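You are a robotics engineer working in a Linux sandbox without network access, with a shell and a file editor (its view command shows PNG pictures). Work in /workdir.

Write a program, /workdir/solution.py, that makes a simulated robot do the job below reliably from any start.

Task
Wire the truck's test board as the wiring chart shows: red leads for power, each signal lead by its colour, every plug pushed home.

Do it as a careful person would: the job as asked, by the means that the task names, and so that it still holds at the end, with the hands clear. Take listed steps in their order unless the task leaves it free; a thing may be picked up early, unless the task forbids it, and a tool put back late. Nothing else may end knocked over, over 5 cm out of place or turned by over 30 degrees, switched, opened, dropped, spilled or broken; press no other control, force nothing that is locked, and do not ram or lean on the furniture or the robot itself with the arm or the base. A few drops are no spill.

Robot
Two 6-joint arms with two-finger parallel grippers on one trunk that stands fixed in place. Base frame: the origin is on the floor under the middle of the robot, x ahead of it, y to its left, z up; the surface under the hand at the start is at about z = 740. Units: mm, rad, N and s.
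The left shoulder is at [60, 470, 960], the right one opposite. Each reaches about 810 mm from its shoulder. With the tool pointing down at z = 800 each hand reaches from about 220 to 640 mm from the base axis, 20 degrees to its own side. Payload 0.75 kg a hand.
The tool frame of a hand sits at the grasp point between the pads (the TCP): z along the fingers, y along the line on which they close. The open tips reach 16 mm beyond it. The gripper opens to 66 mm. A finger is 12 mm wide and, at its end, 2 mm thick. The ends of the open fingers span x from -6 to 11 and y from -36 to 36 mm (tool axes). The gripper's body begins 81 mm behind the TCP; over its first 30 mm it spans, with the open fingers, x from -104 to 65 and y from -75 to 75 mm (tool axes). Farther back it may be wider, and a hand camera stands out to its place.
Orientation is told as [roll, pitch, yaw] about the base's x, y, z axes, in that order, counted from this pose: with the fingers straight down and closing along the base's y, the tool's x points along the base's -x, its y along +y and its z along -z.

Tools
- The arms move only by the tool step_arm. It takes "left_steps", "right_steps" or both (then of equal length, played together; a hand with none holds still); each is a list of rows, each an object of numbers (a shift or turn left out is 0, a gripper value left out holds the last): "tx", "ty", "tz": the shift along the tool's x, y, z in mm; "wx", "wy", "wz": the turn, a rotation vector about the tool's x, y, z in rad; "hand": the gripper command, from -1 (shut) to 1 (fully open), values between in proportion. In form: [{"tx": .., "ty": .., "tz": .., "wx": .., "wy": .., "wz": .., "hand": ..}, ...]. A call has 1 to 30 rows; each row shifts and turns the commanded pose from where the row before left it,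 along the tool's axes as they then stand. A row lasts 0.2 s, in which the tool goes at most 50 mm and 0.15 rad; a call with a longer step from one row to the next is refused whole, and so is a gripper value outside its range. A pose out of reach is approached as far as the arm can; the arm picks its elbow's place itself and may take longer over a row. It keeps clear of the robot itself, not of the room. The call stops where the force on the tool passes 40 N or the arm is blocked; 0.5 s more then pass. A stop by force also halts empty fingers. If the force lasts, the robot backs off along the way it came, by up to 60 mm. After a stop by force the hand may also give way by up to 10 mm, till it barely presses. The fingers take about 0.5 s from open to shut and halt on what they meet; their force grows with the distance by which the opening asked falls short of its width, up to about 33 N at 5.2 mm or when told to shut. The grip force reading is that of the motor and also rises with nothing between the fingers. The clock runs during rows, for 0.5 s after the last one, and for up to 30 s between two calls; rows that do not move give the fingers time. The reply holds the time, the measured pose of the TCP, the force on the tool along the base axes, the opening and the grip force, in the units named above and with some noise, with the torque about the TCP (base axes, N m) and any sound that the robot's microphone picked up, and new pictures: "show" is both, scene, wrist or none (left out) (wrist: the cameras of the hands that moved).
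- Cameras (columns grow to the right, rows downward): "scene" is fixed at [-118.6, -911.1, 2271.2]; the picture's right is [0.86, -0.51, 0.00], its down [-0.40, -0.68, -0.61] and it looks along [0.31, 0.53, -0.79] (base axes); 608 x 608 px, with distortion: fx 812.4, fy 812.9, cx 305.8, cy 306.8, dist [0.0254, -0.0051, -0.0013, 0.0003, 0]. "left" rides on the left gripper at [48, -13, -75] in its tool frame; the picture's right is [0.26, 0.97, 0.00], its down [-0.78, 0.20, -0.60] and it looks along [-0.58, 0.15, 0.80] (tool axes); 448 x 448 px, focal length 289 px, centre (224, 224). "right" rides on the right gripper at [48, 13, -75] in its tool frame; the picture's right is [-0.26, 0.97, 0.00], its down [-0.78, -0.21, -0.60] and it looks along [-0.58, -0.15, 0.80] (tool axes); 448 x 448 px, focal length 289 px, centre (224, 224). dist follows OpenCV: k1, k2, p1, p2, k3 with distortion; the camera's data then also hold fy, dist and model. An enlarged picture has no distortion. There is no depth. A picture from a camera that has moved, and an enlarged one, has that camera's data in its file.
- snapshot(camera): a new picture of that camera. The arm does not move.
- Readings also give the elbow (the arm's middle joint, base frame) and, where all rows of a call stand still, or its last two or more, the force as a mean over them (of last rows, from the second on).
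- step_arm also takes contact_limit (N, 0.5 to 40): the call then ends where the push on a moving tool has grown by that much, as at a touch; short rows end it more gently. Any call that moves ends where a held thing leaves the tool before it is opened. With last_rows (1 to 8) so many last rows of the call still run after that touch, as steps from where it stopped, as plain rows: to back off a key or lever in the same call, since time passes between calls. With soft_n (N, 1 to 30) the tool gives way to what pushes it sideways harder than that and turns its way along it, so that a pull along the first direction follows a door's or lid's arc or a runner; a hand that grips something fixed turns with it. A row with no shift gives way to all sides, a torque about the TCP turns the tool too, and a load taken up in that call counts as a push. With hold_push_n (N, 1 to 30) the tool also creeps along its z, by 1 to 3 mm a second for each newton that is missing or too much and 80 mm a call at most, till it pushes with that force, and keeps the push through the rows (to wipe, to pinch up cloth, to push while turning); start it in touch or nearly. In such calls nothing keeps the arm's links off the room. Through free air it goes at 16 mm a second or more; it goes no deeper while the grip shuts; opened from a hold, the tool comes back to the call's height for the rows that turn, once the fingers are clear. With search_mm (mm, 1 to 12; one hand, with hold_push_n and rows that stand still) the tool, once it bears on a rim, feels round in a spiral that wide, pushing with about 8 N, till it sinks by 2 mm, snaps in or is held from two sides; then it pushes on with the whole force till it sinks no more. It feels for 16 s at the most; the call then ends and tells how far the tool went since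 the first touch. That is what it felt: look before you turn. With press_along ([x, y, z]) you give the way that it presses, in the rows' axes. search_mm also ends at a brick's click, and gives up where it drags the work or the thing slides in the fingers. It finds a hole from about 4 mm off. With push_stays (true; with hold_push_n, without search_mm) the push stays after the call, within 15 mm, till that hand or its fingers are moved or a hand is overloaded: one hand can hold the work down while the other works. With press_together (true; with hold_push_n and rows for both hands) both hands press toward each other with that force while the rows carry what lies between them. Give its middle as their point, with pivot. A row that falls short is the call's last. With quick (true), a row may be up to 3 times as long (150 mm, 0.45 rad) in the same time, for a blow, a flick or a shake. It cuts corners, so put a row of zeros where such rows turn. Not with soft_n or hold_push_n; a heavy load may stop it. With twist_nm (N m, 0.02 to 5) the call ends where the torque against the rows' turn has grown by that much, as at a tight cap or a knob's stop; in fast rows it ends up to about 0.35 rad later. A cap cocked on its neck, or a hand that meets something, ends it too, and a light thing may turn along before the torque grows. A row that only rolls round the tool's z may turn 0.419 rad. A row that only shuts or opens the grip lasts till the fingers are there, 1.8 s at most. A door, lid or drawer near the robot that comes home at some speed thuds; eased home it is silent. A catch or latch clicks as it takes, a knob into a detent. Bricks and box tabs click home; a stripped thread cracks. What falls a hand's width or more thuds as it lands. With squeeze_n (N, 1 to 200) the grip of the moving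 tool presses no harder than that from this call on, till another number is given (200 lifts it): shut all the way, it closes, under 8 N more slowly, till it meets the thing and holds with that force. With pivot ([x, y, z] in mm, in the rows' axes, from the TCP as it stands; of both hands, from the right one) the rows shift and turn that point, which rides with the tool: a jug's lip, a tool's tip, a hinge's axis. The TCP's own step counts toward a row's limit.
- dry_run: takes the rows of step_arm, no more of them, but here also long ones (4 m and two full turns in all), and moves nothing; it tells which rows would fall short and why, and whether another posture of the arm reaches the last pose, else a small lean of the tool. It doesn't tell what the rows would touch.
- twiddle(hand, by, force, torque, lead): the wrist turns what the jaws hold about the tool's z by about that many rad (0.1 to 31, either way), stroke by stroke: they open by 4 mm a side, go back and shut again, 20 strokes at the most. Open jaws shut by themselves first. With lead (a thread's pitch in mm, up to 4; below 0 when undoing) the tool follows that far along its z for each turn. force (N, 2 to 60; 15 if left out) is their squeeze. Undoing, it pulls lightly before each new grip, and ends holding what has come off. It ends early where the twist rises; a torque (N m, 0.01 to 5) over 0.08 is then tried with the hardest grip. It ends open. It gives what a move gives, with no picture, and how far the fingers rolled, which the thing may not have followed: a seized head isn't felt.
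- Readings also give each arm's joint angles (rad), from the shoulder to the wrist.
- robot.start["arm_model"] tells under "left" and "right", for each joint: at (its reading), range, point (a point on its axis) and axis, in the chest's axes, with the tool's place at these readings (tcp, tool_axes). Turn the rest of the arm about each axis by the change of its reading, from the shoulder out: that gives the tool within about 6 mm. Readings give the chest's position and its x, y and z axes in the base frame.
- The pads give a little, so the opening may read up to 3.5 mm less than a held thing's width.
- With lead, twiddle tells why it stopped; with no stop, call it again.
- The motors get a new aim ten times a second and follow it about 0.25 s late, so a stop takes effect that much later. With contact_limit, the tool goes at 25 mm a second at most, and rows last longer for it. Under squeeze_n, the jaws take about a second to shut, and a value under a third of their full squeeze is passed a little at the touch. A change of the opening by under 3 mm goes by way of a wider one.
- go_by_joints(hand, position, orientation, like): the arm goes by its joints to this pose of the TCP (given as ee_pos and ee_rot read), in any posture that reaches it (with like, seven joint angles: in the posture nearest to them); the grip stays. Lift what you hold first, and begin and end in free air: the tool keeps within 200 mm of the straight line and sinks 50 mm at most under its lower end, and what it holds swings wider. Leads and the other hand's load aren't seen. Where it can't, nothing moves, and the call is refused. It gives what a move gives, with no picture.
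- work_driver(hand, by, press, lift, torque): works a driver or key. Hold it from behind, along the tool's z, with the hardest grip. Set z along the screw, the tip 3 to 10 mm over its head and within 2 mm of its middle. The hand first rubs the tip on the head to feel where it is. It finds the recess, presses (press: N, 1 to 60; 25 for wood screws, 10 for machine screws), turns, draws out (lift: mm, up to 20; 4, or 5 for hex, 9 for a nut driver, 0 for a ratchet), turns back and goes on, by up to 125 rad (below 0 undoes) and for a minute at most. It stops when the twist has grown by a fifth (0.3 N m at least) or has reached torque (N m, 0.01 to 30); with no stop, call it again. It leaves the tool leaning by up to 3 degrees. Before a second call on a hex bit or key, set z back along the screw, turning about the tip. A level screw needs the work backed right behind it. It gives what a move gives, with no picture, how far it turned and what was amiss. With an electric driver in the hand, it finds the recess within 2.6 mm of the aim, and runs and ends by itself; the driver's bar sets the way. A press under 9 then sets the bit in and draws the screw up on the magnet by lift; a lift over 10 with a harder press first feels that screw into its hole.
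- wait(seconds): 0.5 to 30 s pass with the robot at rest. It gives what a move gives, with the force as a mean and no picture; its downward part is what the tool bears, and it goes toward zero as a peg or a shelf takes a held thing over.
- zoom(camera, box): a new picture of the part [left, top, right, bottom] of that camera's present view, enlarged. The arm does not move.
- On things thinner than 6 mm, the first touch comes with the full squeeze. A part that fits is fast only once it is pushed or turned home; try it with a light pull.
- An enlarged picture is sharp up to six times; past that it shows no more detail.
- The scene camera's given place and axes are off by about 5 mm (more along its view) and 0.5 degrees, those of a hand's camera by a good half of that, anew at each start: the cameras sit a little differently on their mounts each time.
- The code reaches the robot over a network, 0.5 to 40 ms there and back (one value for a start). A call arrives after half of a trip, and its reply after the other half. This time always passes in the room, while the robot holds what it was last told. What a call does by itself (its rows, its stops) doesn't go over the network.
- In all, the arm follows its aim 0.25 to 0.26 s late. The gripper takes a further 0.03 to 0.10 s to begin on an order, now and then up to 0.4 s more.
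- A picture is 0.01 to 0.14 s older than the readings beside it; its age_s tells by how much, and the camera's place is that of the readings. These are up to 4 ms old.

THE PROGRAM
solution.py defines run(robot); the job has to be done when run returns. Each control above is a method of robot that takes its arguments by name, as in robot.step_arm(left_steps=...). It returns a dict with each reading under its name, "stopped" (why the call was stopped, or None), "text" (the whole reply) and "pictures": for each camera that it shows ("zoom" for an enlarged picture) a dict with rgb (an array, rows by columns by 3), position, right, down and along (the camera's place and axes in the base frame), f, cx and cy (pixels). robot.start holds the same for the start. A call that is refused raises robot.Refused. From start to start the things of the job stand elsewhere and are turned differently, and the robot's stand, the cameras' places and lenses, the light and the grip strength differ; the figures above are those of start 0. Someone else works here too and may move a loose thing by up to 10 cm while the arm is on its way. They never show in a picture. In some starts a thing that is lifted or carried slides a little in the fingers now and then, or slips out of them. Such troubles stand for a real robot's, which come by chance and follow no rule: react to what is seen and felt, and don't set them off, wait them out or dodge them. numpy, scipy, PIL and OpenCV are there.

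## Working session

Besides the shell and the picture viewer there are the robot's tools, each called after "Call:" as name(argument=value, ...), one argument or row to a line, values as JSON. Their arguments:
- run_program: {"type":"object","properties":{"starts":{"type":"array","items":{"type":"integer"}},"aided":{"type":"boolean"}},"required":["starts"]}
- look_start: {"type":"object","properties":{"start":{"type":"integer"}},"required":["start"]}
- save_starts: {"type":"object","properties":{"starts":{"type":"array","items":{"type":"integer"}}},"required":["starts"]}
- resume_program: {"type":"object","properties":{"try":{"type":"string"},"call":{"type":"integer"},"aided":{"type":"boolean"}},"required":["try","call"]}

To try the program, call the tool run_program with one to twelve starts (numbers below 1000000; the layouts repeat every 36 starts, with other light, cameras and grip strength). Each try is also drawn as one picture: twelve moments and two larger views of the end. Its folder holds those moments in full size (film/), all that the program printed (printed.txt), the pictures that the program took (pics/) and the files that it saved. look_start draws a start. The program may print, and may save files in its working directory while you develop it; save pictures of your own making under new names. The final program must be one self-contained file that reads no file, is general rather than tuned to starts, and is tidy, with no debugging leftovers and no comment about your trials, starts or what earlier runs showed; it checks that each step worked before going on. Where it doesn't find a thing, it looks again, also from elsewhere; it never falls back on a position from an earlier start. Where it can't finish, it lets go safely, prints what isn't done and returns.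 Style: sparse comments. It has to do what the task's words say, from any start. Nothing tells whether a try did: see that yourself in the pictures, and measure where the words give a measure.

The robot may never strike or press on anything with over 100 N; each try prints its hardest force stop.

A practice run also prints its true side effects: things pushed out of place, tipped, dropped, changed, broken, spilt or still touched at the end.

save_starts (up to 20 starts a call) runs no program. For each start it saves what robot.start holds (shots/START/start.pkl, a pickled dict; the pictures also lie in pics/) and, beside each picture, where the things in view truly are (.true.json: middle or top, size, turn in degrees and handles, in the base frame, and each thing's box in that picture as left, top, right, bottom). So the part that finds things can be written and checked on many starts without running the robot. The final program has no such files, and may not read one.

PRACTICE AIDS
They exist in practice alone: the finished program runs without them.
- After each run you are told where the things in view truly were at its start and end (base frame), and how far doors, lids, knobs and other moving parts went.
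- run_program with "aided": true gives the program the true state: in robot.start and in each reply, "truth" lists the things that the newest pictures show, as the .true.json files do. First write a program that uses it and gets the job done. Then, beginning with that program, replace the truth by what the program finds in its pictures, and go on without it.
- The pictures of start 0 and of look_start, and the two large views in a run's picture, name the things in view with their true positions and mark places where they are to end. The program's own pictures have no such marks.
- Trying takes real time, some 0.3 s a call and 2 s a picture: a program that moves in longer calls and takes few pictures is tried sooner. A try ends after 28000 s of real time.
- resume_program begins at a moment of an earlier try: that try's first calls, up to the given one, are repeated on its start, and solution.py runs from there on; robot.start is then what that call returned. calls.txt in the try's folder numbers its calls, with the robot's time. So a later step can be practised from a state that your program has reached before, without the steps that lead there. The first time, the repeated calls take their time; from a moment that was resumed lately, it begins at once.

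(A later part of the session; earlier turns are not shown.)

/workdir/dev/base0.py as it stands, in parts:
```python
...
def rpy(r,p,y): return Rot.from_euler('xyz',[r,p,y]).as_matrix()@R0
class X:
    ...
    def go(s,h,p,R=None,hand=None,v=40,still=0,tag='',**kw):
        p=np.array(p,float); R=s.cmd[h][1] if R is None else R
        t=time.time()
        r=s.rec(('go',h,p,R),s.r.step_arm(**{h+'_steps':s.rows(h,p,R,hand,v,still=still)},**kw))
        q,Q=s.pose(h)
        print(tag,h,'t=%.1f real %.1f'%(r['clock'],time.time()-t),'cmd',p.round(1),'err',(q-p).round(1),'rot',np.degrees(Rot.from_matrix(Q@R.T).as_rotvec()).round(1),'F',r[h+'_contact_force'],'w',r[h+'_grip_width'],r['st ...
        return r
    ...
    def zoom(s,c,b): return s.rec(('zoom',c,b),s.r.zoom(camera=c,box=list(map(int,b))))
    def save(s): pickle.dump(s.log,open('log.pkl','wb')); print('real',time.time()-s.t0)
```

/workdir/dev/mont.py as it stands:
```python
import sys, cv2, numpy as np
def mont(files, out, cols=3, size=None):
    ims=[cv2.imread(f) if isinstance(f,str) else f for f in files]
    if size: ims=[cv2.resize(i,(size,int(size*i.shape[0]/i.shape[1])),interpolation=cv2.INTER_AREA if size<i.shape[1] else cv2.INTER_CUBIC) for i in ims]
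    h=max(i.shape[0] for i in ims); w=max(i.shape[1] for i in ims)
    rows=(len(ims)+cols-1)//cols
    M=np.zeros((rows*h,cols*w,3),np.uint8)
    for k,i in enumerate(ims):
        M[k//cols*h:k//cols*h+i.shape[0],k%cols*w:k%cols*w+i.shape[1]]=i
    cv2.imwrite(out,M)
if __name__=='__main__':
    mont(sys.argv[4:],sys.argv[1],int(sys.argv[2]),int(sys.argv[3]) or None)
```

```bash
cd /workdir; d=$(ls -d runs/* | tail -1); cat $d/printed.txt; ls $d $d/pics
```

```text
 left t=1.8 real 1.9 cmd [430. 250. 860.] err [ 1.2 -2.5  4.8] rot [-0.2 -0.1 -0.1] F [1.2, -0.1, 0.3] w 65.9 None
clock: 1.8
left_ee_pos: [431.2, 247.5, 864.8]
left_ee_rot: [-0.003, -0.002, -0.002]
left_contact_force: [1.2, -0.1, 0.3]
left_wrist_torque: [0.06, 0.04, 0.01]
left_grip_width: 65.9
left_grip_force: 0.1
left_joint angles: [0.539, 0.4, 0.0, 1.689, 0.003, 1.049, 0.536]
left_elbow: [206.9, 382.1, 1212.8]
right_ee_pos: [319.0, -151.7, 1052.1]
right_ee_rot: [-0.009, 0.009, 0.005]
right_contact_force: [-0.4, -1.4, -0.9]
right_wrist_torque: [0.05, -0.05, 0.02]
right_grip_width: 65.9
right_grip_force: 0.1
right_joint angles: [0.887, 0.182, 0.0, 1.363, 0.002, 1.609, 0.881]
right_elbow: [131.0, -381.9, 1243.9]
left joints allow a turn about the tool's z of: [3.491, -2.443]
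chest position: [0.1, -0.0, 959.7]
chest axes: [[1.0, 0.0, 0.0], [0.0, 1.0, 0.0], [0.0, 0.0, 1.0]]
 left t=2.5 real 0.7 cmd [430. 250. 860.] err [ 1.2 -2.6  4.3] rot [-0.2 -0.1 -0.1] F [-0.6, -0.2, 1.3] w 65.9 None
 left t=4.3 real 1.4 cmd [430. 250. 860.] err [ 0.8 -2.8  3.7] rot [-0.2 -0.1 -0.1] F [0.6, -0.6, 0.7] w 65.9 None
 left t=5.0 real 0.7 cmd [430. 251. 860.] err [ 0.4 -2.8  2.9] rot [-0.2  0.  -0.4] F [1.3, -1.1, 1.3] w 65.9 None
 left t=5.8 real 1.4 cmd [430. 252. 860.] err [ 1.1 -2.4  2.6] rot [-0.2  0.  -0.4] F [0.6, -1.5, 1.4] w 65.9 None
 left t=6.5 real 0.5 cmd [430. 253. 860.] err [ 0.8 -2.2  1.8] rot [-0.1  0.1 -0.4] F [2.4, -1.0, -0.2] w 65.9 None
 left t=7.3 real 0.4 cmd [430. 254. 860.] err [ 1.1 -2.5  1.6] rot [-0.1  0.1 -0.4] F [0.9, -0.2, 0.4] w 65.9 None
 left t=8.0 real 0.4 cmd [430. 255. 860.] err [-0.1 -2.1  0.3] rot [-0.1  0.4 -0.4] F [2.2, -1.6, 0.7] w 65.9 None
 left t=8.8 real 0.5 cmd [430. 254. 860.] err [-0.1 -1.   0.3] rot [-0.1  0.4 -0.4] F [1.9, 0.6, 0.3] w 65.9 None
 left t=9.5 real 0.5 cmd [430. 253. 860.] err [-0.2  0.   0.3] rot [-0.1  0.4 -0.4] F [0.1, 0.5, 0.7] w 65.9 None
 left t=10.2 real 0.4 cmd [430. 252. 860.] err [-0.2  0.8  0.3] rot [ 0.   0.4 -0.2] F [-1.3, 1.3, -0.1] w 65.9 None
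 left t=11.0 real 1.2 cmd [430. 251. 860.] err [-0.1  1.7  0.3] rot [ 0.   0.4 -0.2] F [-0.8, 0.9, 0.6] w 65.9 None
 left t=11.8 real 0.6 cmd [430. 250. 860.] err [-0.7  1.2  0.4] rot [ 0.   0.3 -0.2] F [-1.4, 1.9, 0.7] w 65.9 None
 left t=12.5 real 0.6 cmd [430. 249. 860.] err [-0.5  1.5  1. ] rot [-0.1  0.2 -0.2] F [-2.9, 1.3, -0.7] w 65.9 None
 left t=13.2 real 0.6 cmd [430. 248. 860.] err [-0.3  1.1  1. ] rot [-0.1  0.2 -0.2] F [-2.6, 0.9, -0.4] w 65.9 None
 left t=14.0 real 0.5 cmd [430. 247. 860.] err [-0.7  1.4  0.9] rot [-0.1  0.2 -0.2] F [-1.8, 1.4, -0.3] w 65.9 None
 left t=14.7 real 0.6 cmd [430. 247. 861.] err [-0.5  1.   0.6] rot [ 0.   0.3 -0.2] F [-1.9, 2.1, -0.4] w 65.9 None
 left t=15.5 real 0.5 cmd [430. 247. 862.] err [-0.1  0.6  0.4] rot [ 0.   0.3 -0.2] F [-1.6, 1.3, 0.4] w 65.9 None
 left t=16.2 real 1.1 cmd [430. 247. 863.] err [-0.5  0.8 -0.5] rot [ 0.   0.4 -0.2] F [-2.1, 0.4, -0.6] w 65.9 None
 left t=17.0 real 0.5 cmd [430. 247. 864.] err [-0.4  1.  -0.9] rot [ 0.   0.4 -0.2] F [-2.2, 1.5, 0.1] w 65.9 None
 left t=17.7 real 0.5 cmd [430. 247. 865.] err [-0.9  1.2 -1.7] rot [ 0.1  0.6 -0.2] F [-1.7, 0.7, -0.8] w 65.9 None
 left t=18.5 real 0.5 cmd [430. 247. 864.] err [-0.8  1.1 -0.6] rot [ 0.1  0.6 -0.2] F [-1.1, 1.6, -0.7] w 65.9 None
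 left t=19.2 real 0.4 cmd [430. 247. 863.] err [-0.8  1.1  0.5] rot [ 0.1  0.6 -0.2] F [-0.9, 0.4, -0.2] w 65.9 None
 left t=20.0 real 0.4 cmd [430. 247. 862.] err [-0.6  0.9  1.5] rot [ 0.1  0.5 -0.2] F [-0.3, 0.4, -0.4] w 65.9 None
 left t=20.7 real 0.5 cmd [430. 247. 861.] err [0.5 0.1 2.4] rot [ 0.   0.3 -0.2] F [-0.4, 0.5, 0.8] w 65.9 None
 left t=21.5 real 1.1 cmd [430. 247. 860.] err [0.5 0.2 2.8] rot [ 0.   0.3 -0.2] F [-1.2, 1.0, 0.6] w 65.9 None
 left t=22.2 real 0.4 cmd [430. 247. 859.] err [ 1.  -0.3  3.7] rot [-0.1  0.1 -0.2] F [-0.5, 0.8, 1.2] w 65.9 None
 left t=23.0 real 0.4 cmd [430. 247. 858.] err [ 1.  -0.4  3.9] rot [-0.1  0.2 -0.2] F [-0.8, 0.6, -0.1] w 65.9 None
 left t=23.7 real 0.5 cmd [430. 247. 857.] err [ 1.2 -0.6  3.8] rot [-0.2  0.1 -0.2] F [-0.1, 0.1, 1.1] w 65.9 None
 left t=24.5 real 0.5 cmd [431. 247. 857.] err [ 0.3 -0.7  3.7] rot [-0.2  0.1 -0.2] F [0.2, -0.4, 0.8] w 65.9 None
 left t=25.2 real 0.5 cmd [432. 247. 857.] err [-0.5 -0.7  3.2] rot [-0.1  0.2 -0.2] F [-1.1, 0.1, 1.0] w 65.9 None
 left t=26.0 real 0.6 cmd [433. 247. 857.] err [-1.6 -0.6  2.7] rot [-0.1  0.2 -0.2] F [-2.5, 1.0, 0.7] w 65.9 None
 left t=26.7 real 1.2 cmd [434. 247. 857.] err [-2.2 -0.9  1.9] rot [-0.1  0.3 -0.3] F [-2.2, 0.1, -0.2] w 65.9 None
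 left t=27.5 real 0.5 cmd [435. 247. 857.] err [-2.4 -1.5  2.1] rot [-0.1  0.2 -0.3] F [-2.3, 1.8, -0.1] w 65.9 None
 left t=28.2 real 0.5 cmd [434. 247. 857.] err [-1.3 -1.6  2.1] rot [-0.1  0.2 -0.3] F [-2.7, 1.8, -0.8] w 65.9 None
 left t=28.9 real 0.4 cmd [433. 247. 857.] err [-0.3 -1.6  1.8] rot [-0.1  0.2 -0.3] F [-0.5, 0.3, 0.0] w 65.9 None
 left t=29.7 real 0.4 cmd [432. 247. 857.] err [ 0.7 -1.6  1.8] rot [-0.1  0.2 -0.3] F [-0.9, 0.7, 0.6] w 65.9 None
 left t=30.4 real 0.5 cmd [431. 247. 857.] err [ 1.7 -1.6  1.7] rot [-0.1  0.2 -0.3] F [-0.1, -1.1, 0.6] w 65.9 None
 left t=31.2 real 0.4 cmd [430. 247. 857.] err [ 2.3 -1.1  1.4] rot [-0.1  0.3 -0.3] F [2.2, -0.5, 0.4] w 65.9 None
 left t=31.9 real 1.1 cmd [429. 247. 857.] err [ 3.2 -1.1  1.3] rot [-0.1  0.3 -0.3] F [1.0, -0.4, 0.3] w 65.9 None
 left t=32.7 real 0.5 cmd [428. 247. 857.] err [ 1.7  0.1 -1.7] rot [ 0.1  0.5 -0.1] F [2.2, -0.8, -1.1] w 65.9 None
 left t=33.4 real 0.5 cmd [427. 247. 857.] err [ 2.5  0.  -2.1] rot [ 0.1  0.5 -0.1] F [2.1, -0.9, -0.4] w 65.9 None
 left t=34.8 real 2.2 cmd [500. 330. 810.] err [-4.  -0.1  0. ] rot [-0.2  0.4 -0.1] F [-3.0, 1.1, -0.3] w 65.9 None
 left t=36.4 real 1.3 cmd [500. 330. 810.] err [-3.  -1.6 -0.4] rot [-0.6  0.2 -0.1] F [-1.7, 0.3, 0.4] w 17.0 None
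 left t=37.7 real 2.1 cmd [500. 330. 810.] err [-1.8 -0.5 -7. ] rot [-0.1  1.1  0.5] F [2.5, -0.4, -1.1] w 17.0 None
 right t=39.9 real 2.0 cmd [ 500. -250.  810.] err [-4.3 -0.7  0.2] rot [ 0.   0.5 -0.1] F [-2.6, -1.5, 0.8] w 65.9 None
 right t=41.6 real 1.5 cmd [ 500. -250.  810.] err [-3.   1.2 -0.8] rot [ 0.4  0.5 -0.1] F [-2.0, -0.1, -1.2] w 11.8 None
 right t=43.0 real 2.2 cmd [ 500. -250.  810.] err [-1.7  1.2 -9.1] rot [-0.4  1.3 -0.3] F [2.4, 1.2, -1.5] w 11.8 None
 right t=44.6 real 1.4 cmd [ 500. -250.  810.] err [-1.5  0.5 -8.2] rot [-0.5  1.  -0.2] F [2.9, 2.9, -1.3] w 0.0 None
real 40.06537961959839
runs/004_start0:
calls.txt
film
film.png
log.pkl
pics
printed.txt
solution.py

runs/004_start0/pics:
000_left.json
000_left.png
000_right.json
000_right.png
000_scene.json
000_scene.png
001_left.json
001_left.png
049_left.json
049_left.png
049_scene.json
049_scene.png
050_left.json
050_left.png
051_left.json
051_left.png
051_scene.json
051_scene.png
052_right.json
052_right.png
053_right.json
053_right.png
054_right.json
054_right.png
054_scene.json
054_scene.png
055_right.json
055_right.png
```

```bash
cd /workdir; d=runs/004_start0/pics; python3 dev/mont.py out/m.png 4 448 $d/{001_left,049_left,050_left,051_left,052_right,053_right,054_right,055_right}.png
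```

```text
(no output)
```

View /workdir/out/m.png

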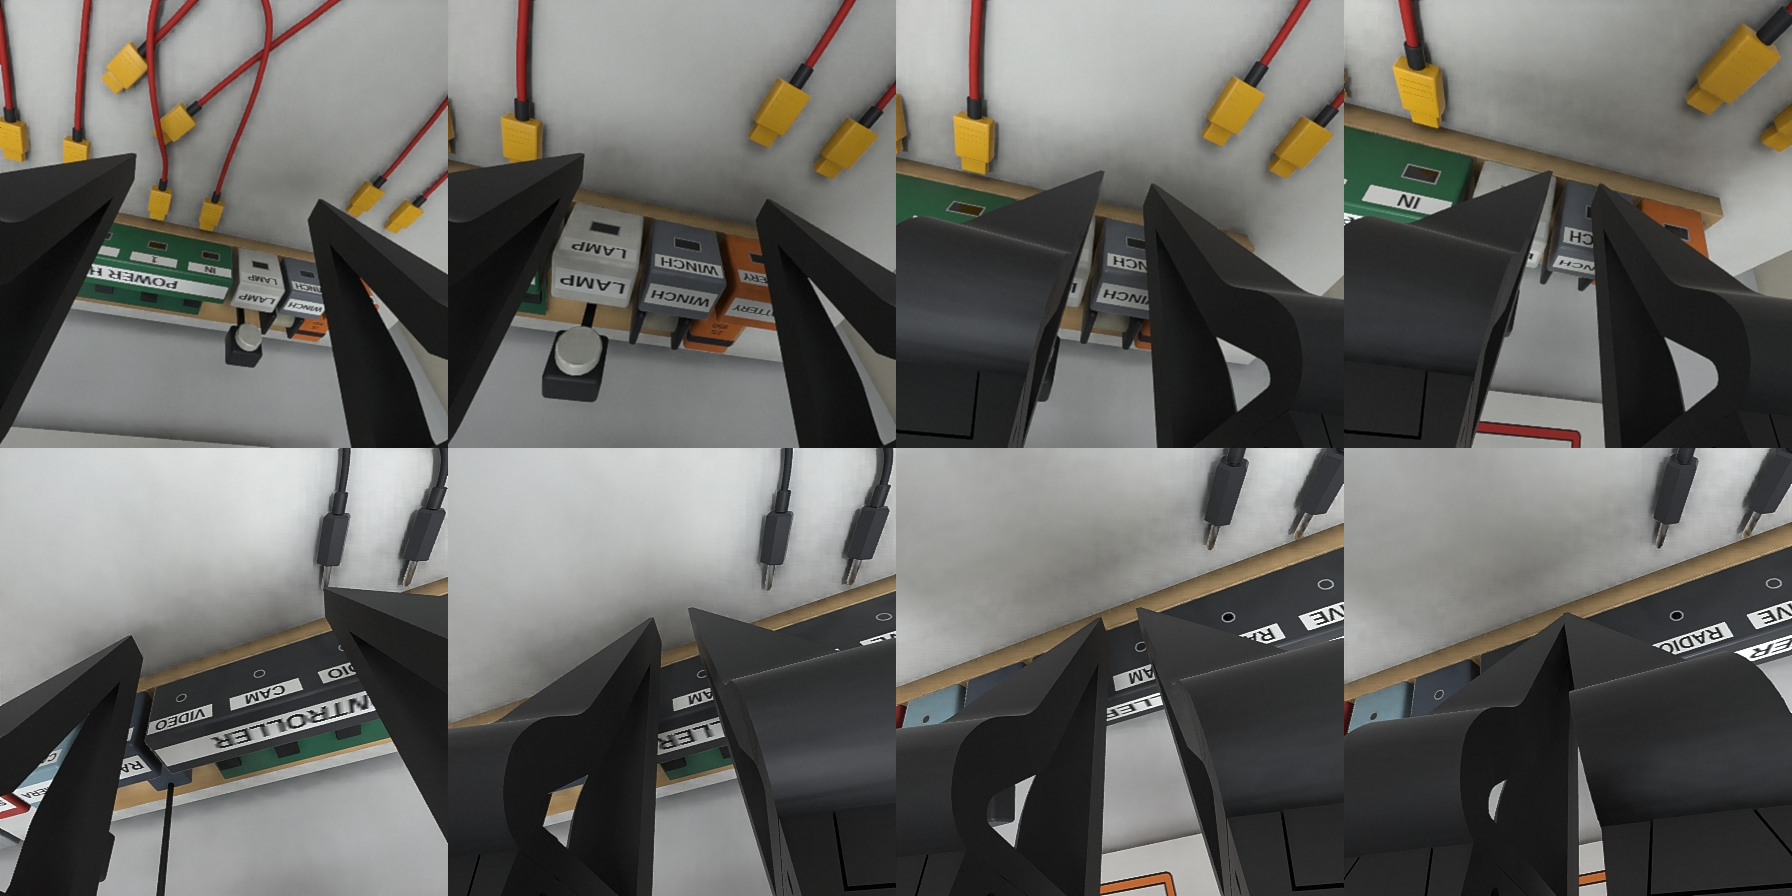

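View /workdir/runs/004_start0/pics/054_scene.png

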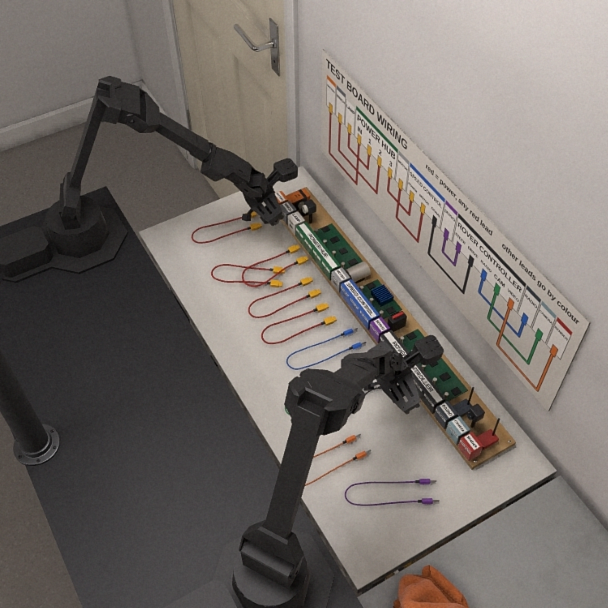

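```bash
cd /workdir; python3 - <<'E'
import pickle,numpy as np,json
from scipy.spatial.transform import Rotation as Rot
np.set_printoptions(precision=2,suppress=True,linewidth=200)
R0=np.diag([-1.,1,-1])
for s in range(36):
    d=pickle.load(open(f'shots/{s}/start.pkl','rb'))
    o=[]
    for h in('left','right'):
        p=d['pictures'][h]; R=Rot.from_euler('xyz',d[h+'_ee_rot']).as_matrix()@R0
        o.append(f"{(R.T@(p['position']-d[h+'_ee_pos'])).round(0)} {R.T@p['along']} f{p['f']:.0f} {p['rgb'].shape[0]} {p.get('dist','')}")
    p=d['pictures']['scene']
    print(s,*o,p['position'].round(0),p['f'],np.round(d['left_ee_pos']),np.round(d['arm_model']['left']['point'][1]),d['chest position'])
E
```

```text
0 [ 48. -13. -74.] [-0.58  0.15  0.8 ] f289 448  [ 48.  13. -75.] [-0.58 -0.15  0.8 ] f289 448  [-119. -911. 2271.] 812.4 [ 327.  133. 1012.] [ 60. 470.   0.] [0.1, -0.0, 959.7]
1 [ 49. -12. -74.] [-0.57  0.15  0.8 ] f289 448  [ 48.  13. -75.] [-0.58 -0.15  0.8 ] f289 448  [ 274. -808. 1486.] 576.4 [336. 108. 991.] [ 60. 470.   0.] [0.0, -0.0, 960.1]
2 [ 48. -12. -74.] [-0.58  0.15  0.8 ] f289 448  [ 48.  13. -75.] [-0.58 -0.15  0.8 ] f289 448  [ 332.  731. 1419.] 479.3 [ 327.  134. 1026.] [ 60. 470.   0.] [0.0, 0.1, 960.0]
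3 [ 48. -13. -74.] [-0.57  0.15  0.8 ] f289 448  [ 48.  12. -75.] [-0.58 -0.15  0.8 ] f289 448  [ 290.   26. 1873.] 444.0 [ 329.  128. 1049.] [ 60. 470.   0.] [0.0, -0.1, 960.1]
4 [ 49. -12. -74.] [-0.58  0.15  0.8 ] f289 448  [ 48.  14. -75.] [-0.58 -0.15  0.8 ] f289 448  [ 102. -854. 1198.] 690.7 [ 330.  125. 1052.] [ 60. 470.   0.] [0.1, -0.1, 960.0]
5 [ 49. -13. -74.] [-0.58  0.15  0.8 ] f289 448  [ 48.  13. -75.] [-0.58 -0.15  0.8 ] f289 448  [ 329.  834. 1576.] 548.5 [ 323.  266. 1107.] [ 60. 470.   0.] [0.1, 0.0, 960.2]
6 [ 49. -13. -74.] [-0.58  0.15  0.8 ] f289 448  [ 48.  13. -75.] [-0.58 -0.15  0.8 ] f289 448  [-101. -650. 1963.] 642.9 [ 325.  138. 1014.] [ 60. 470.   0.] [-0.1, 0.2, 959.9]
7 [ 47. -13. -74.] [-0.58  0.15  0.8 ] f289 448  [ 48.  12. -75.] [-0.58 -0.15  0.8 ] f289 448  [ 184.  718. 1559.] 523.8 [ 313.  164. 1106.] [ 60. 470.   0.] [0.1, 0.0, 960.0]
8 [ 48. -12. -74.] [-0.58  0.15  0.8 ] f289 448  [ 48.  13. -74.] [-0.58 -0.15  0.8 ] f289 448  [ 145. -751. 1498.] 476.6 [324. 138. 992.] [ 60. 470.   0.] [0.0, -0.1, 960.1]
9 [ 48. -13. -74.] [-0.58  0.15  0.8 ] f289 448  [ 48.  13. -75.] [-0.58 -0.15  0.8 ] f289 448  [ 202. -826. 1487.] 565.7 [ 339.   96. 1035.] [ 60. 470.   0.] [-0.0, -0.1, 959.9]
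10 [ 49. -13. -74.] [-0.58  0.16  0.8 ] f289 448  [ 49.  13. -75.] [-0.58 -0.15  0.8 ] f289 448  [ 111. -767. 1411.] 597.9 [333. 116. 991.] [ 60. 470.   0.] [0.1, 0.2, 960.1]
11 [ 49. -13. -74.] [-0.58  0.15  0.8 ] f289 448  [ 49.  13. -75.] [-0.58 -0.15  0.8 ] f289 448  [ -70. -637. 1989.] 645.2 [376. 181. 991.] [ 60. 470.   0.] [0.1, 0.0, 960.2]
12 [ 48. -12. -74.] [-0.58  0.15  0.8 ] f289 448  [ 48.  13. -75.] [-0.58 -0.15  0.8 ] f289 448  [ 188. 1155. 1646.] 770.6 [ 351.  288. 1069.] [ 60. 470.   0.] [-0.1, -0.0, 959.9]
13 [ 48. -12. -74.] [-0.58  0.15  0.8 ] f289 448  [ 48.  13. -75.] [-0.58 -0.15  0.8 ] f289 448  [ 284. -800. 1551.] 521.3 [350.  40. 990.] [ 60. 470.   0.] [0.1, 0.0, 960.2]
14 [ 49. -14. -75.] [-0.58  0.15  0.8 ] f289 448  [ 48.  12. -75.] [-0.58 -0.15  0.8 ] f289 448  [ 143. -647. 1580.] 480.8 [ 323.  141. 1040.] [ 60. 470.   0.] [-0.1, -0.0, 959.9]
15 [ 48. -12. -74.] [-0.58  0.15  0.8 ] f289 448  [ 48.  13. -75.] [-0.58 -0.15  0.8 ] f289 448  [   72. -1077.  1578.] 732.3 [ 363.  206. 1048.] [ 60. 470.   0.] [0.1, -0.0, 960.0]
16 [ 49. -12. -75.] [-0.58  0.15  0.8 ] f289 448  [ 48.  13. -75.] [-0.58 -0.15  0.8 ] f289 448  [  39.  860. 1084.] 708.2 [ 326.  136. 1043.] [ 60. 470.   0.] [-0.0, 0.1, 960.1]
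17 [ 50. -13. -73.] [-0.58  0.15  0.8 ] f289 448  [ 48.  13. -75.] [-0.58 -0.15  0.8 ] f289 448  [ 136. -726. 1484.] 490.7 [ 329.  127. 1012.] [ 60. 470.   0.] [0.0, -0.1, 959.8]
18 [ 47. -14. -74.] [-0.57  0.15  0.8 ] f289 448  [ 48.  12. -74.] [-0.58 -0.15  0.8 ] f289 448  [ 133. -762. 1521.] 497.2 [342.  84. 990.] [ 60. 470.   0.] [0.3, -0.2, 960.2]
19 [ 48. -12. -74.] [-0.58  0.15  0.8 ] f289 448  [ 48.  13. -75.] [-0.58 -0.16  0.8 ] f289 448  [ 105.  782. 1429.] 515.8 [ 334.  115. 1038.] [ 60. 470.   0.] [0.1, -0.0, 960.1]
20 [ 49. -13. -74.] [-0.58  0.15  0.8 ] f289 448  [ 49.  13. -74.] [-0.58 -0.16  0.8 ] f289 448  [ 180. -709. 1434.] 497.1 [ 315.  161. 1054.] [ 60. 470.   0.] [-0.0, -0.0, 960.0]
21 [ 48. -12. -74.] [-0.58  0.15  0.8 ] f289 448  [ 48.  13. -75.] [-0.58 -0.15  0.8 ] f289 448  [  112. -1021.  1682.] 736.9 [ 330.  124. 1029.] [ 60. 470.   0.] [0.2, 0.2, 960.1]
22 [ 48. -14. -74.] [-0.58  0.15  0.8 ] f289 448  [ 48.  12. -74.] [-0.58 -0.15  0.8 ] f289 448  [ -54. -522. 1974.] 638.1 [ 393.  283. 1046.] [ 60. 470.   0.] [0.1, 0.1, 960.1]
23 [ 48. -13. -74.] [-0.58  0.15  0.8 ] f289 448  [ 48.  13. -74.] [-0.58 -0.15  0.8 ] f289 448  [ 306.  763. 1514.] 512.5 [ 313.  166. 1093.] [ 60. 470.   0.] [0.0, 0.0, 960.1]
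24 [ 49. -13. -75.] [-0.57  0.15  0.8 ] f289 448  [ 49.  13. -74.] [-0.58 -0.15  0.8 ] f289 448  [ 269.  649. 1637.] 541.1 [ 264.  118. 1086.] [ 60. 470.   0.] [0.0, -0.1, 959.8]
25 [ 49. -13. -74.] [-0.58  0.15  0.8 ] f289 448  [ 49.  13. -75.] [-0.58 -0.15  0.8 ] f289 448  [ 149.  628. 1544.] 519.5 [ 287.   27. 1057.] [ 60. 470.   0.] [-0.1, 0.1, 960.2]
26 [ 48. -14. -74.] [-0.58  0.15  0.8 ] f289 448  [ 48.  12. -75.] [-0.58 -0.15  0.8 ] f289 448  [ 139. -712. 1504.] 487.8 [ 312.  166. 1100.] [ 60. 470.   0.] [0.0, 0.1, 960.0]
27 [ 49. -13. -74.] [-0.57  0.15  0.8 ] f289 448  [ 49.  12. -75.] [-0.57 -0.15  0.8 ] f289 448  [  82. -870. 1904.] 714.7 [380. 170. 991.] [ 60. 470.   0.] [0.0, 0.1, 960.1]
28 [ 47. -13. -74.] [-0.58  0.15  0.8 ] f289 448  [ 48.  12. -75.] [-0.58 -0.15  0.8 ] f289 448  [ 343. -867. 1399.] 472.9 [ 326.  137. 1042.] [ 60. 470.   0.] [-0.0, -0.1, 959.8]
29 [ 47. -13. -75.] [-0.58  0.15  0.8 ] f289 448  [ 48.  13. -75.] [-0.58 -0.15  0.8 ] f289 448  [ 125. -764. 1424.] 573.2 [ 318.  154. 1023.] [ 60. 470.   0.] [0.0, -0.0, 960.1]
30 [ 47. -13. -74.] [-0.58  0.15  0.8 ] f289 448  [ 48.  12. -75.] [-0.58 -0.15  0.8 ] f289 448  [   31. -1122.  1606.] 725.4 [ 326.  136. 1050.] [ 60. 470.   0.] [-0.0, -0.1, 959.9]
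31 [ 48. -14. -74.] [-0.58  0.15  0.8 ] f289 448  [ 49.  13. -75.] [-0.58 -0.15  0.8 ] f289 448  [-343. -807. 1641.] 644.0 [325. 137. 991.] [ 60. 470.   0.] [-0.1, -0.1, 959.9]
32 [ 49. -13. -74.] [-0.58  0.15  0.8 ] f289 448  [ 48.  13. -75.] [-0.58 -0.15  0.8 ] f289 448  [  54. -797. 1919.] 696.6 [ 314.  161. 1086.] [ 60. 470.   0.] [0.1, -0.1, 960.0]
33 [ 49. -12. -74.] [-0.58  0.15  0.8 ] f289 448  [ 48.  13. -75.] [-0.58 -0.15  0.8 ] f289 448  [ -35.  401. 1666.] 440.2 [ 365.  204. 1034.] [ 60. 470.   0.] [0.1, 0.0, 960.1]
34 [ 48. -12. -74.] [-0.58  0.15  0.8 ] f289 448  [ 48.  13. -75.] [-0.58 -0.15  0.8 ] f289 448  [  36. -911. 1121.] 685.1 [345.  71. 990.] [ 60. 470.   0.] [-0.2, 0.2, 960.0]
35 [ 49. -13. -74.] [-0.58  0.15  0.8 ] f289 448  [ 48.  13. -74.] [-0.58 -0.15  0.8 ] f289 448  [ 100. -960. 1081.] 724.1 [ 310.  170. 1093.] [ 60. 470.   0.] [0.2, 0.0, 960.1]
```

```bash
cd /workdir; cat dev/base0.py > solution.py; cat >> solution.py <<'E'
def run(robot):
    x=X(robot)
    for h,ys in (('left',np.arange(420,-60,-60)),('right',np.arange(30,-480,-60))):
        home=x.cmd[h]
        for k,(px,pz,pitch) in enumerate(((480,840,0.0),(480,800,-0.55))):
            for y in (ys if k==0 else ys[::-1]):
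                x.go(h,[px,y,pz+(15 if k else 0)],rpy(0,pitch,0),still=2,show='wrist')
                x.zoom(h,[112,90,336,314] if k==0 else [112,40,336,264])
        x.go(h,[400,x.cmd[h][0][1],900],rpy(0,0,0))
        x.go(h,[330,350 if h=='left' else -350,1000],rpy(0,0,0))
    x.save()
E
```

```text
(no output)
```

Call:
run_program(
  starts=[0],
)

```text
start 0: the program ran to its end; ended at 58 s after 72 calls; force stops 0; side effects: none; picture: runs/005_start0/film.png
truly, at the start (base frame, mm): red power lead middle [377.0, 409.0, 743.0]; power plug middle [472.0, 414.0, 744.0], turned -100.0 degrees; power plug middle [465.0, 373.0, 744.0], turned -100.0 degrees; red power lead middle [420.0, 231.0, 747.0]; power plug middle [511.0, 257.0, 744.0], turned -91.0 degrees; power plug middle [511.0, 215.0, 744.0], turned -91.0 degrees; red power lead middle [360.0, 258.0, 743.0]; power plug middle [447.0, 218.0, 744.0], turned -127.0 degrees; power plug middle [421.0, 185.0, 744.0], turned -127.0 degrees; red power lead middle [393.0, 137.0, 743.0]; power plug middle [487.0, 153.0, 744.0], turned -93.0 degrees; power plug middle [485.0, 111.0, 744.0], turned -93.0 degrees; red power lead middle [385.0, 54.0, 743.0]; power plug middle [479.0, 66.0, 744.0], turned -95.0 degrees; power plug middle [475.0, 25.0, 744.0], turned -95.0 degrees; black signal lead middle [413.0, -182.0, 742.0]
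truly, at the end (base frame, mm): red power lead middle [377.0, 409.0, 743.0]; power plug middle [472.0, 414.0, 744.0], turned -100.0 degrees; power plug middle [465.0, 373.0, 744.0], turned -100.0 degrees; red power lead middle [420.0, 231.0, 747.0]; power plug middle [511.0, 257.0, 744.0], turned -91.0 degrees; power plug middle [511.0, 215.0, 744.0], turned -91.0 degrees; red power lead middle [360.0, 258.0, 743.0]; power plug middle [447.0, 218.0, 744.0], turned -127.0 degrees; power plug middle [421.0, 185.0, 744.0], turned -127.0 degrees; red power lead middle [393.0, 137.0, 743.0]; power plug middle [487.0, 153.0, 744.0], turned -93.0 degrees; power plug middle [485.0, 111.0, 744.0], turned -93.0 degrees; red power lead middle [385.0, 54.0, 743.0]; power plug middle [479.0, 66.0, 744.0], turned -95.0 degrees; power plug middle [475.0, 25.0, 744.0], turned -95.0 degrees; black signal lead middle [413.0, -182.0, 742.0]
t [-0.2  0.6  0.4] F [0.6, -0.1, -1.5] w 65.9 None
 right t=29.5 real 2.5 cmd [480.  30. 840.] err [-42.7 -46.6  58.9] rot [0.1 0.  0.1] F [1.1, 0.7, 0.3] w 65.9 None
 right t=31.1 real 1.7 cmd [480. -30. 840.] err [-47.  -53.4  41. ] rot [-1.7  1.7 -0.1] F [0.6, 1.0, -1.1] w 65.9 None
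 right t=32.5 real 1.5 cmd [480. -90. 840.] err [-44.5 -48.4  48.9] rot [-0.9  1.1 -0.2] F [3.8, 3.1, 1.5] w 65.9 None
 right t=33.9 real 1.6 cmd [ 480. -150.  840.] err [-42.  -47.9  51.4] rot [-0.7  1.1 -0.1] F [3.5, 2.6, 0.0] w 65.9 None
 right t=35.4 real 1.3 cmd [ 480. -210.  840.] err [-42.2 -48.4  51.9] rot [-0.4  1.1 -0.1] F [2.7, 2.1, 0.2] w 65.9 None
 right t=36.8 real 1.2 cmd [ 480. -270.  840.] err [-44.  -46.8  54.1] rot [-0.1  1.1  0. ] F [2.3, 2.0, -0.1] w 65.9 None
 right t=38.2 real 1.1 cmd [ 480. -330.  840.] err [-42.5 -47.7  53.1] rot [ 0.2  1.1 -0.1] F [3.2, 1.9, -0.2] w 65.9 None
 right t=39.6 real 1.4 cmd [ 480. -390.  840.] err [-43.6 -48.2  51.3] rot [ 0.4  1.1 -0. ] F [3.0, 0.1, -1.2] w 65.9 None
 right t=41.0 real 1.2 cmd [ 480. -450.  840.] err [-43.9 -46.9  51.4] rot [ 0.7  1.  -0.1] F [1.2, 0.0, -0.5] w 65.9 None
 right t=43.0 real 1.8 cmd [ 480. -450.  815.] err [-43.  -45.2  51.6] rot [1.  0.8 0.2] F [2.9, -1.0, -1.7] w 65.9 None
 right t=44.4 real 1.3 cmd [ 480. -390.  815.] err [-42.9 -47.8  52.3] rot [0.7 0.6 0.1] F [0.4, 0.1, -0.5] w 65.9 None
 right t=45.8 real 1.2 cmd [ 480. -330.  815.] err [-44.5 -47.3  56.2] rot [0.6 0.1 0.1] F [-1.8, -0.2, -0.1] w 65.9 None
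 right t=47.2 real 1.2 cmd [ 480. -270.  815.] err [-43.  -47.6  57.7] rot [0.5 0.1 0.1] F [-2.7, -0.5, -0.7] w 65.9 None
 right t=48.6 real 1.3 cmd [ 480. -210.  815.] err [-43.3 -47.7  56.6] rot [0.3 0.1 0.2] F [-1.4, -1.8, 0.7] w 65.9 None
 right t=50.0 real 1.2 cmd [ 480. -150.  815.] err [-42.3 -47.8  58. ] rot [0.1 0.  0.3] F [-2.4, -1.4, 0.5] w 65.9 None
 right t=51.4 real 1.3 cmd [480. -90. 815.] err [-42.5 -49.3  56.4] rot [ 0.  -0.1  0.5] F [-2.9, -1.8, 0.9] w 65.9 None
 right t=52.8 real 1.2 cmd [480. -30. 815.] err [-42.5 -50.   56.6] rot [ 0.1 -0.1  0.1] F [-2.0, -2.3, 0.4] w 65.9 None
 right t=54.2 real 1.2 cmd [480.  30. 815.] err [-42.5 -49.   57.7] rot [ 0.  -0.1  0.1] F [-1.2, -2.6, 1.4] w 65.9 None
 right t=55.8 real 0.9 cmd [400.  30. 900.] err [-41.6 -49.9  50.8] rot [-0.9 -0.1 -0.1] F [-2.3, -3.6, -1.5] w 65.9 None
 right t=58.4 real 1.4 cmd [ 330. -350. 1000.] err [-39.7 -49.5  55.5] rot [ 0.4 -0.3 -0.1] F [2.6, -0.1, 1.2] w 65.9 None
real 72.34613037109375
```

```bash
cd /workdir; d=$(ls -d runs/* | tail -1); ls $d/pics/*.png | wc -l; python3 dev/mont.py out/m.png 6 320 $(ls $d/pics/*zoom.png)
```

```text
71
```

View /workdir/out/m.png

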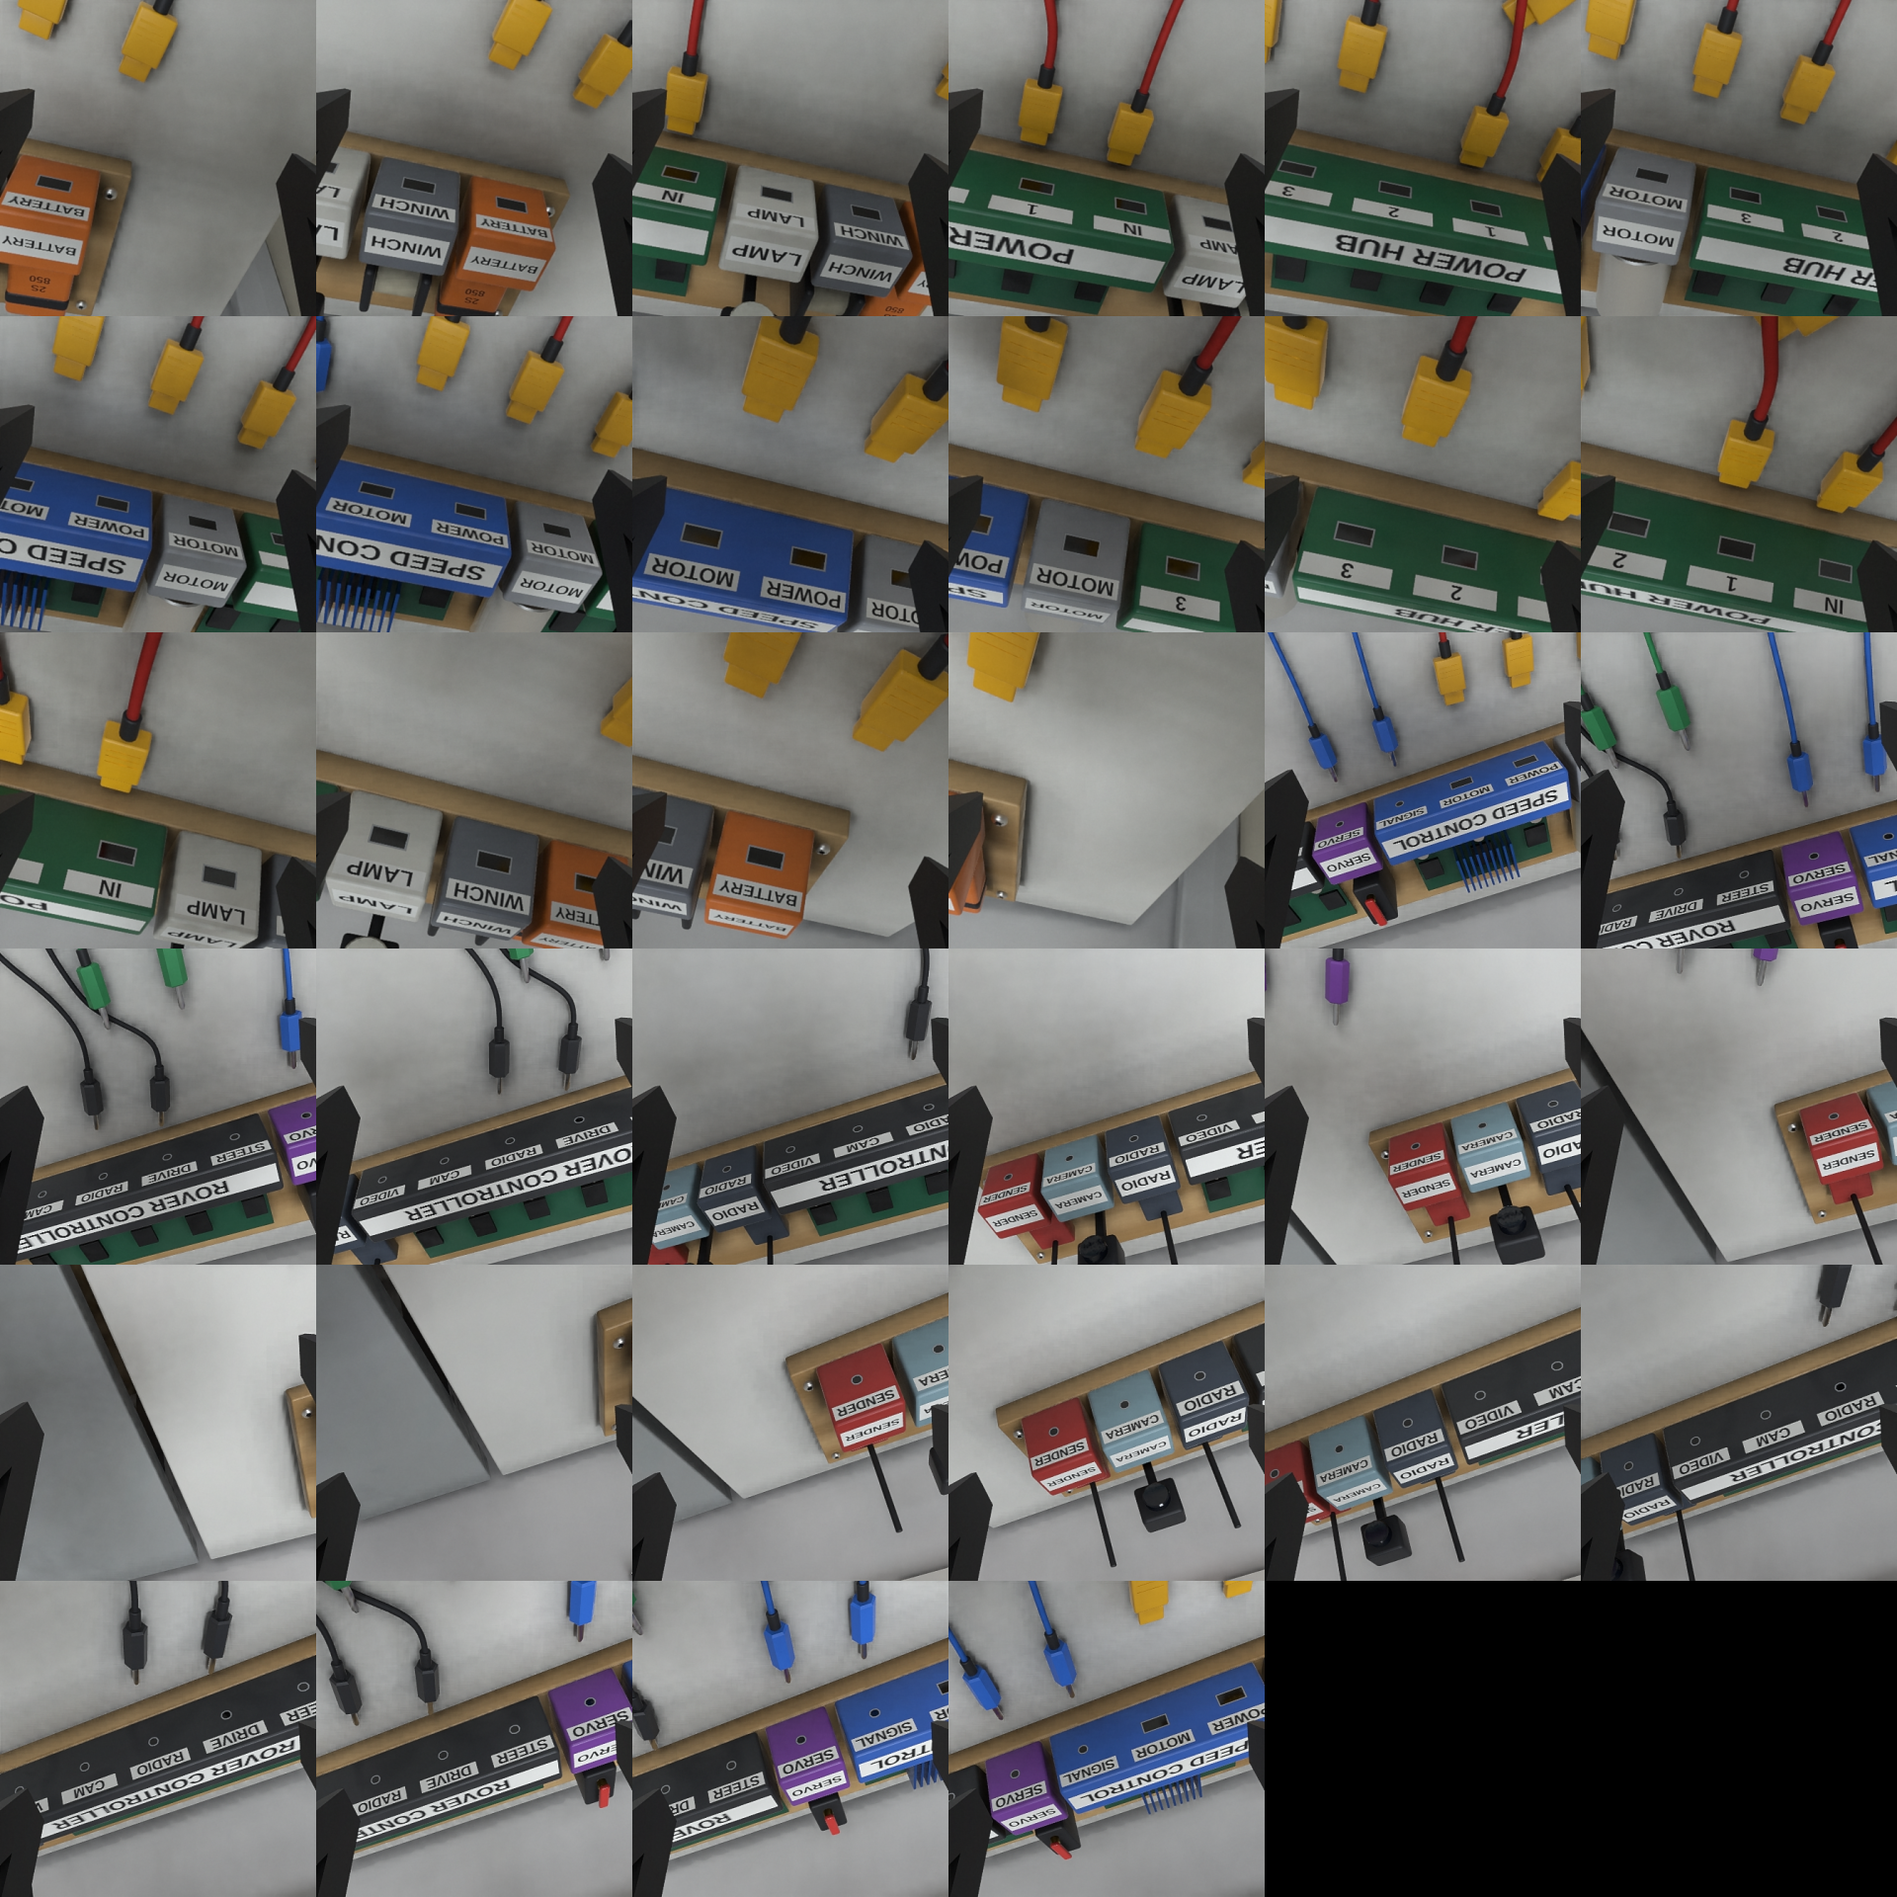

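```bash
cd /workdir; d=runs/005_start0; head -19 $d/printed.txt; python3 - <<'E'
import pickle
L=pickle.load(open('/workdir/runs/005_start0/log.pkl','rb'))
for t,r in L:
    if t[0]=='go':
        ls=[l for l in r['text'].split('\n') if not any(l.startswith(k) for k in('left_','right_','chest','clock','left j','right j'))]
        if ls: print(t[1:3],ls,r['stopped'],[k for k in r if not k.startswith(('left_','right_'))])
E
```

```text
 left t=3.0 real 2.4 cmd [480. 420. 840.] err [-2.  -0.1 -1.2] rot [-0.6  0.5  0. ] F [-1.7, 0.4, 0.0] w 65.9 None
 left t=4.4 real 1.5 cmd [480. 360. 840.] err [ 0.6 -1.3 -0.3] rot [-0.6  0.1 -0.3] F [-3.7, 1.2, 0.5] w 65.9 None
 left t=5.8 real 1.2 cmd [480. 300. 840.] err [ 0.3 -1.7  0. ] rot [-0.6  0.1 -0.2] F [-3.2, 1.5, -1.2] w 65.9 None
 left t=7.2 real 1.4 cmd [480. 240. 840.] err [-0.6 -0.8 -1.8] rot [-0.5  0.1 -0.3] F [-3.2, 0.5, -0.4] w 65.9 None
 left t=8.6 real 1.5 cmd [480. 180. 840.] err [ 1.6 -0.9 -0.4] rot [-0.4  0.2 -0.3] F [-2.8, 2.2, 0.3] w 65.9 None
 left t=10.0 real 1.2 cmd [480. 120. 840.] err [-0.4  1.2  2.8] rot [-0.3  0.1 -0.4] F [-3.5, 2.1, -0.2] w 65.9 None
 left t=11.4 real 1.2 cmd [480.  60. 840.] err [-0.8  0.2  1.4] rot [-0.1  0.1 -0.4] F [-3.7, 4.3, -1.1] w 65.9 None
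 left t=12.3 real 0.9 cmd [480.   0. 840.] err [-0.4 40.7  2.4] rot [-0.2  0.  -0.2] F [-1.7, 1.4, 0.4] w 65.9 None
 left t=14.4 real 2.3 cmd [480.   0. 815.] err [ -2.5  41.7 -12.5] rot [1.  0.9 0.2] F [2.4, -4.6, -1.8] w 65.9 None
 left t=15.8 real 1.2 cmd [480.  60. 815.] err [ -2.7  42.3 -10.7] rot [0.9 0.8 0.4] F [3.4, -3.0, -0.9] w 65.9 None
 left t=17.2 real 1.3 cmd [480. 120. 815.] err [-2.1 41.5 -9.7] rot [0.7 0.8 0.3] F [2.2, -2.3, -1.3] w 65.9 None
 left t=18.6 real 1.3 cmd [480. 180. 815.] err [-3.9 40.1 -8.5] rot [0.4 0.8 0.3] F [3.3, -1.6, -1.5] w 65.9 None
 left t=20.0 real 1.6 cmd [480. 240. 815.] err [-3.1 37.6 -7.7] rot [-0.   0.7  0.4] F [2.4, -1.9, -2.0] w 65.9 None
 left t=21.4 real 1.5 cmd [480. 300. 815.] err [-4.1 37.  -4.6] rot [-0.2  0.7  0.4] F [2.7, -1.7, -1.7] w 65.9 None
 left t=22.8 real 1.6 cmd [480. 360. 815.] err [-3.7 37.1 -7.3] rot [-0.3  0.7  0.2] F [2.9, -0.5, -1.2] w 65.9 None
 left t=24.4 real 1.4 cmd [480. 420. 815.] err [-2.6 36.5 -9. ] rot [-0.3  0.8  0.3] F [1.8, 0.0, -1.2] w 65.9 None
 left t=26.0 real 1.1 cmd [400. 420. 900.] err [ -3.7  36.2 -10.5] rot [-0.3  0.8  0.4] F [0.3, 0.4, -1.7] w 65.9 None
 left t=27.3 real 1.0 cmd [ 330.  350. 1000.] err [ -2.5  37.7 -10.6] rot [-0.2  0.6  0.4] F [0.6, -0.1, -1.5] w 65.9 None
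 right t=29.5 real 2.5 cmd [480.  30. 840.] err [-42.7 -46.6  58.9] rot [0.1 0.  0.1] F [1.1, 0.7, 0.3] w 65.9 None
('left', array([480.,   0., 840.])) ['left hand out of reach, approached as far as the arm can: row 1 (row 1: joint 2 at its end (1 is at the shoulder); short by 10.0 mm and 0.0 rad)'] None ['stopped', 'text', 'clock', 'left hand out of reach, approached as far as the arm can', "left joints allow a turn about the tool's z of", 'chest position', 'chest axes', 'pictures']
('right', array([480.,  30., 840.])) ['right hand out of reach, approached as far as the arm can: row 7 (row 7: the arm is stretched; short by 15.0 mm and 0.0 rad)'] None ['stopped', 'text', 'clock', 'right hand out of reach, approached as far as the arm can', "right joints allow a turn about the tool's z of", 'chest position', 'chest axes', 'pictures']
```

```bash
cd /workdir; cat > dev/u.py <<'E'
import json,cv2,numpy as np,pickle,glob,os
from scipy.spatial.transform import Rotation as Rot
np.set_printoptions(precision=2,suppress=True,linewidth=200)
def loadpic(f):
    f=f[:-4] if f.endswith('.png') else f
    d=json.load(open(f+'.json')); d={k:(np.array(v) if isinstance(v,list) else v) for k,v in d.items()}
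    d['rgb']=cv2.imread(f+'.png')[...,::-1].copy(); return d
def camR(p):
    R=np.array([p['right'],p['down'],p['along']]).T
    u,_,v=np.linalg.svd(R); return u@v
def ray(p,u,v): return camR(p)@np.array([(u-p['cx'])/p['f'],(v-p['cy'])/p['f'],1])
def onz(p,u,v,z):
    r=ray(p,u,v); return p['position']+r*(z-p['position'][2])/r[2]
E
python3 - <<'E'
import sys; sys.path.insert(0,'dev')
from u import *
P=lambda i:loadpic(f'runs/003_start0/pics/{i:03d}_zoom')
for i,pts in((4,[(75,785),(116,838),(157,892),(200,949)]),(5,[(681,786),(729,850),(778,913),(830,980),(882,1047),(935,1118),(990,1189)]),(6,[(1244,681),(1300,755),(1358,829),(1417,906),(1478,985),(1540,1066)])):
    for u,v in pts: print(onz(P(i),u%608,v%608,772))
print(onz(P(6),1585-1216,1163-608,740),onz(P(6),1585-1216,1147-608,752),onz(P(6),1802-1216,1022-608,752),onz(P(4),48,772-608,752))
E
```

```text
[563.84 411.75 772.  ]
[563.55 368.71 772.  ]
[562.93 326.   772.  ]
[562.17 281.99 772.  ]
[561.39  69.69 772.  ]
[560.5   26.73 772.  ]
[560.34 -14.96 772.  ]
[560.12 -58.23 772.  ]
[ 559.91 -100.45  772.  ]
[ 558.9  -143.63  772.  ]
[ 558.66 -186.16  772.  ]
[ 559.1  -185.63  772.  ]
[ 558.37 -228.55  772.  ]
[ 558.37 -270.81  772.  ]
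[ 557.9  -313.38  772.  ]
[ 557.59 -356.01  772.  ]
[ 557.08 -398.45  772.  ]
[ 560.66 -431.92  740.  ] [ 559.67 -430.02  752.  ] [ 671.64 -430.07  752.  ] [565.46 444.67 752.  ]
```

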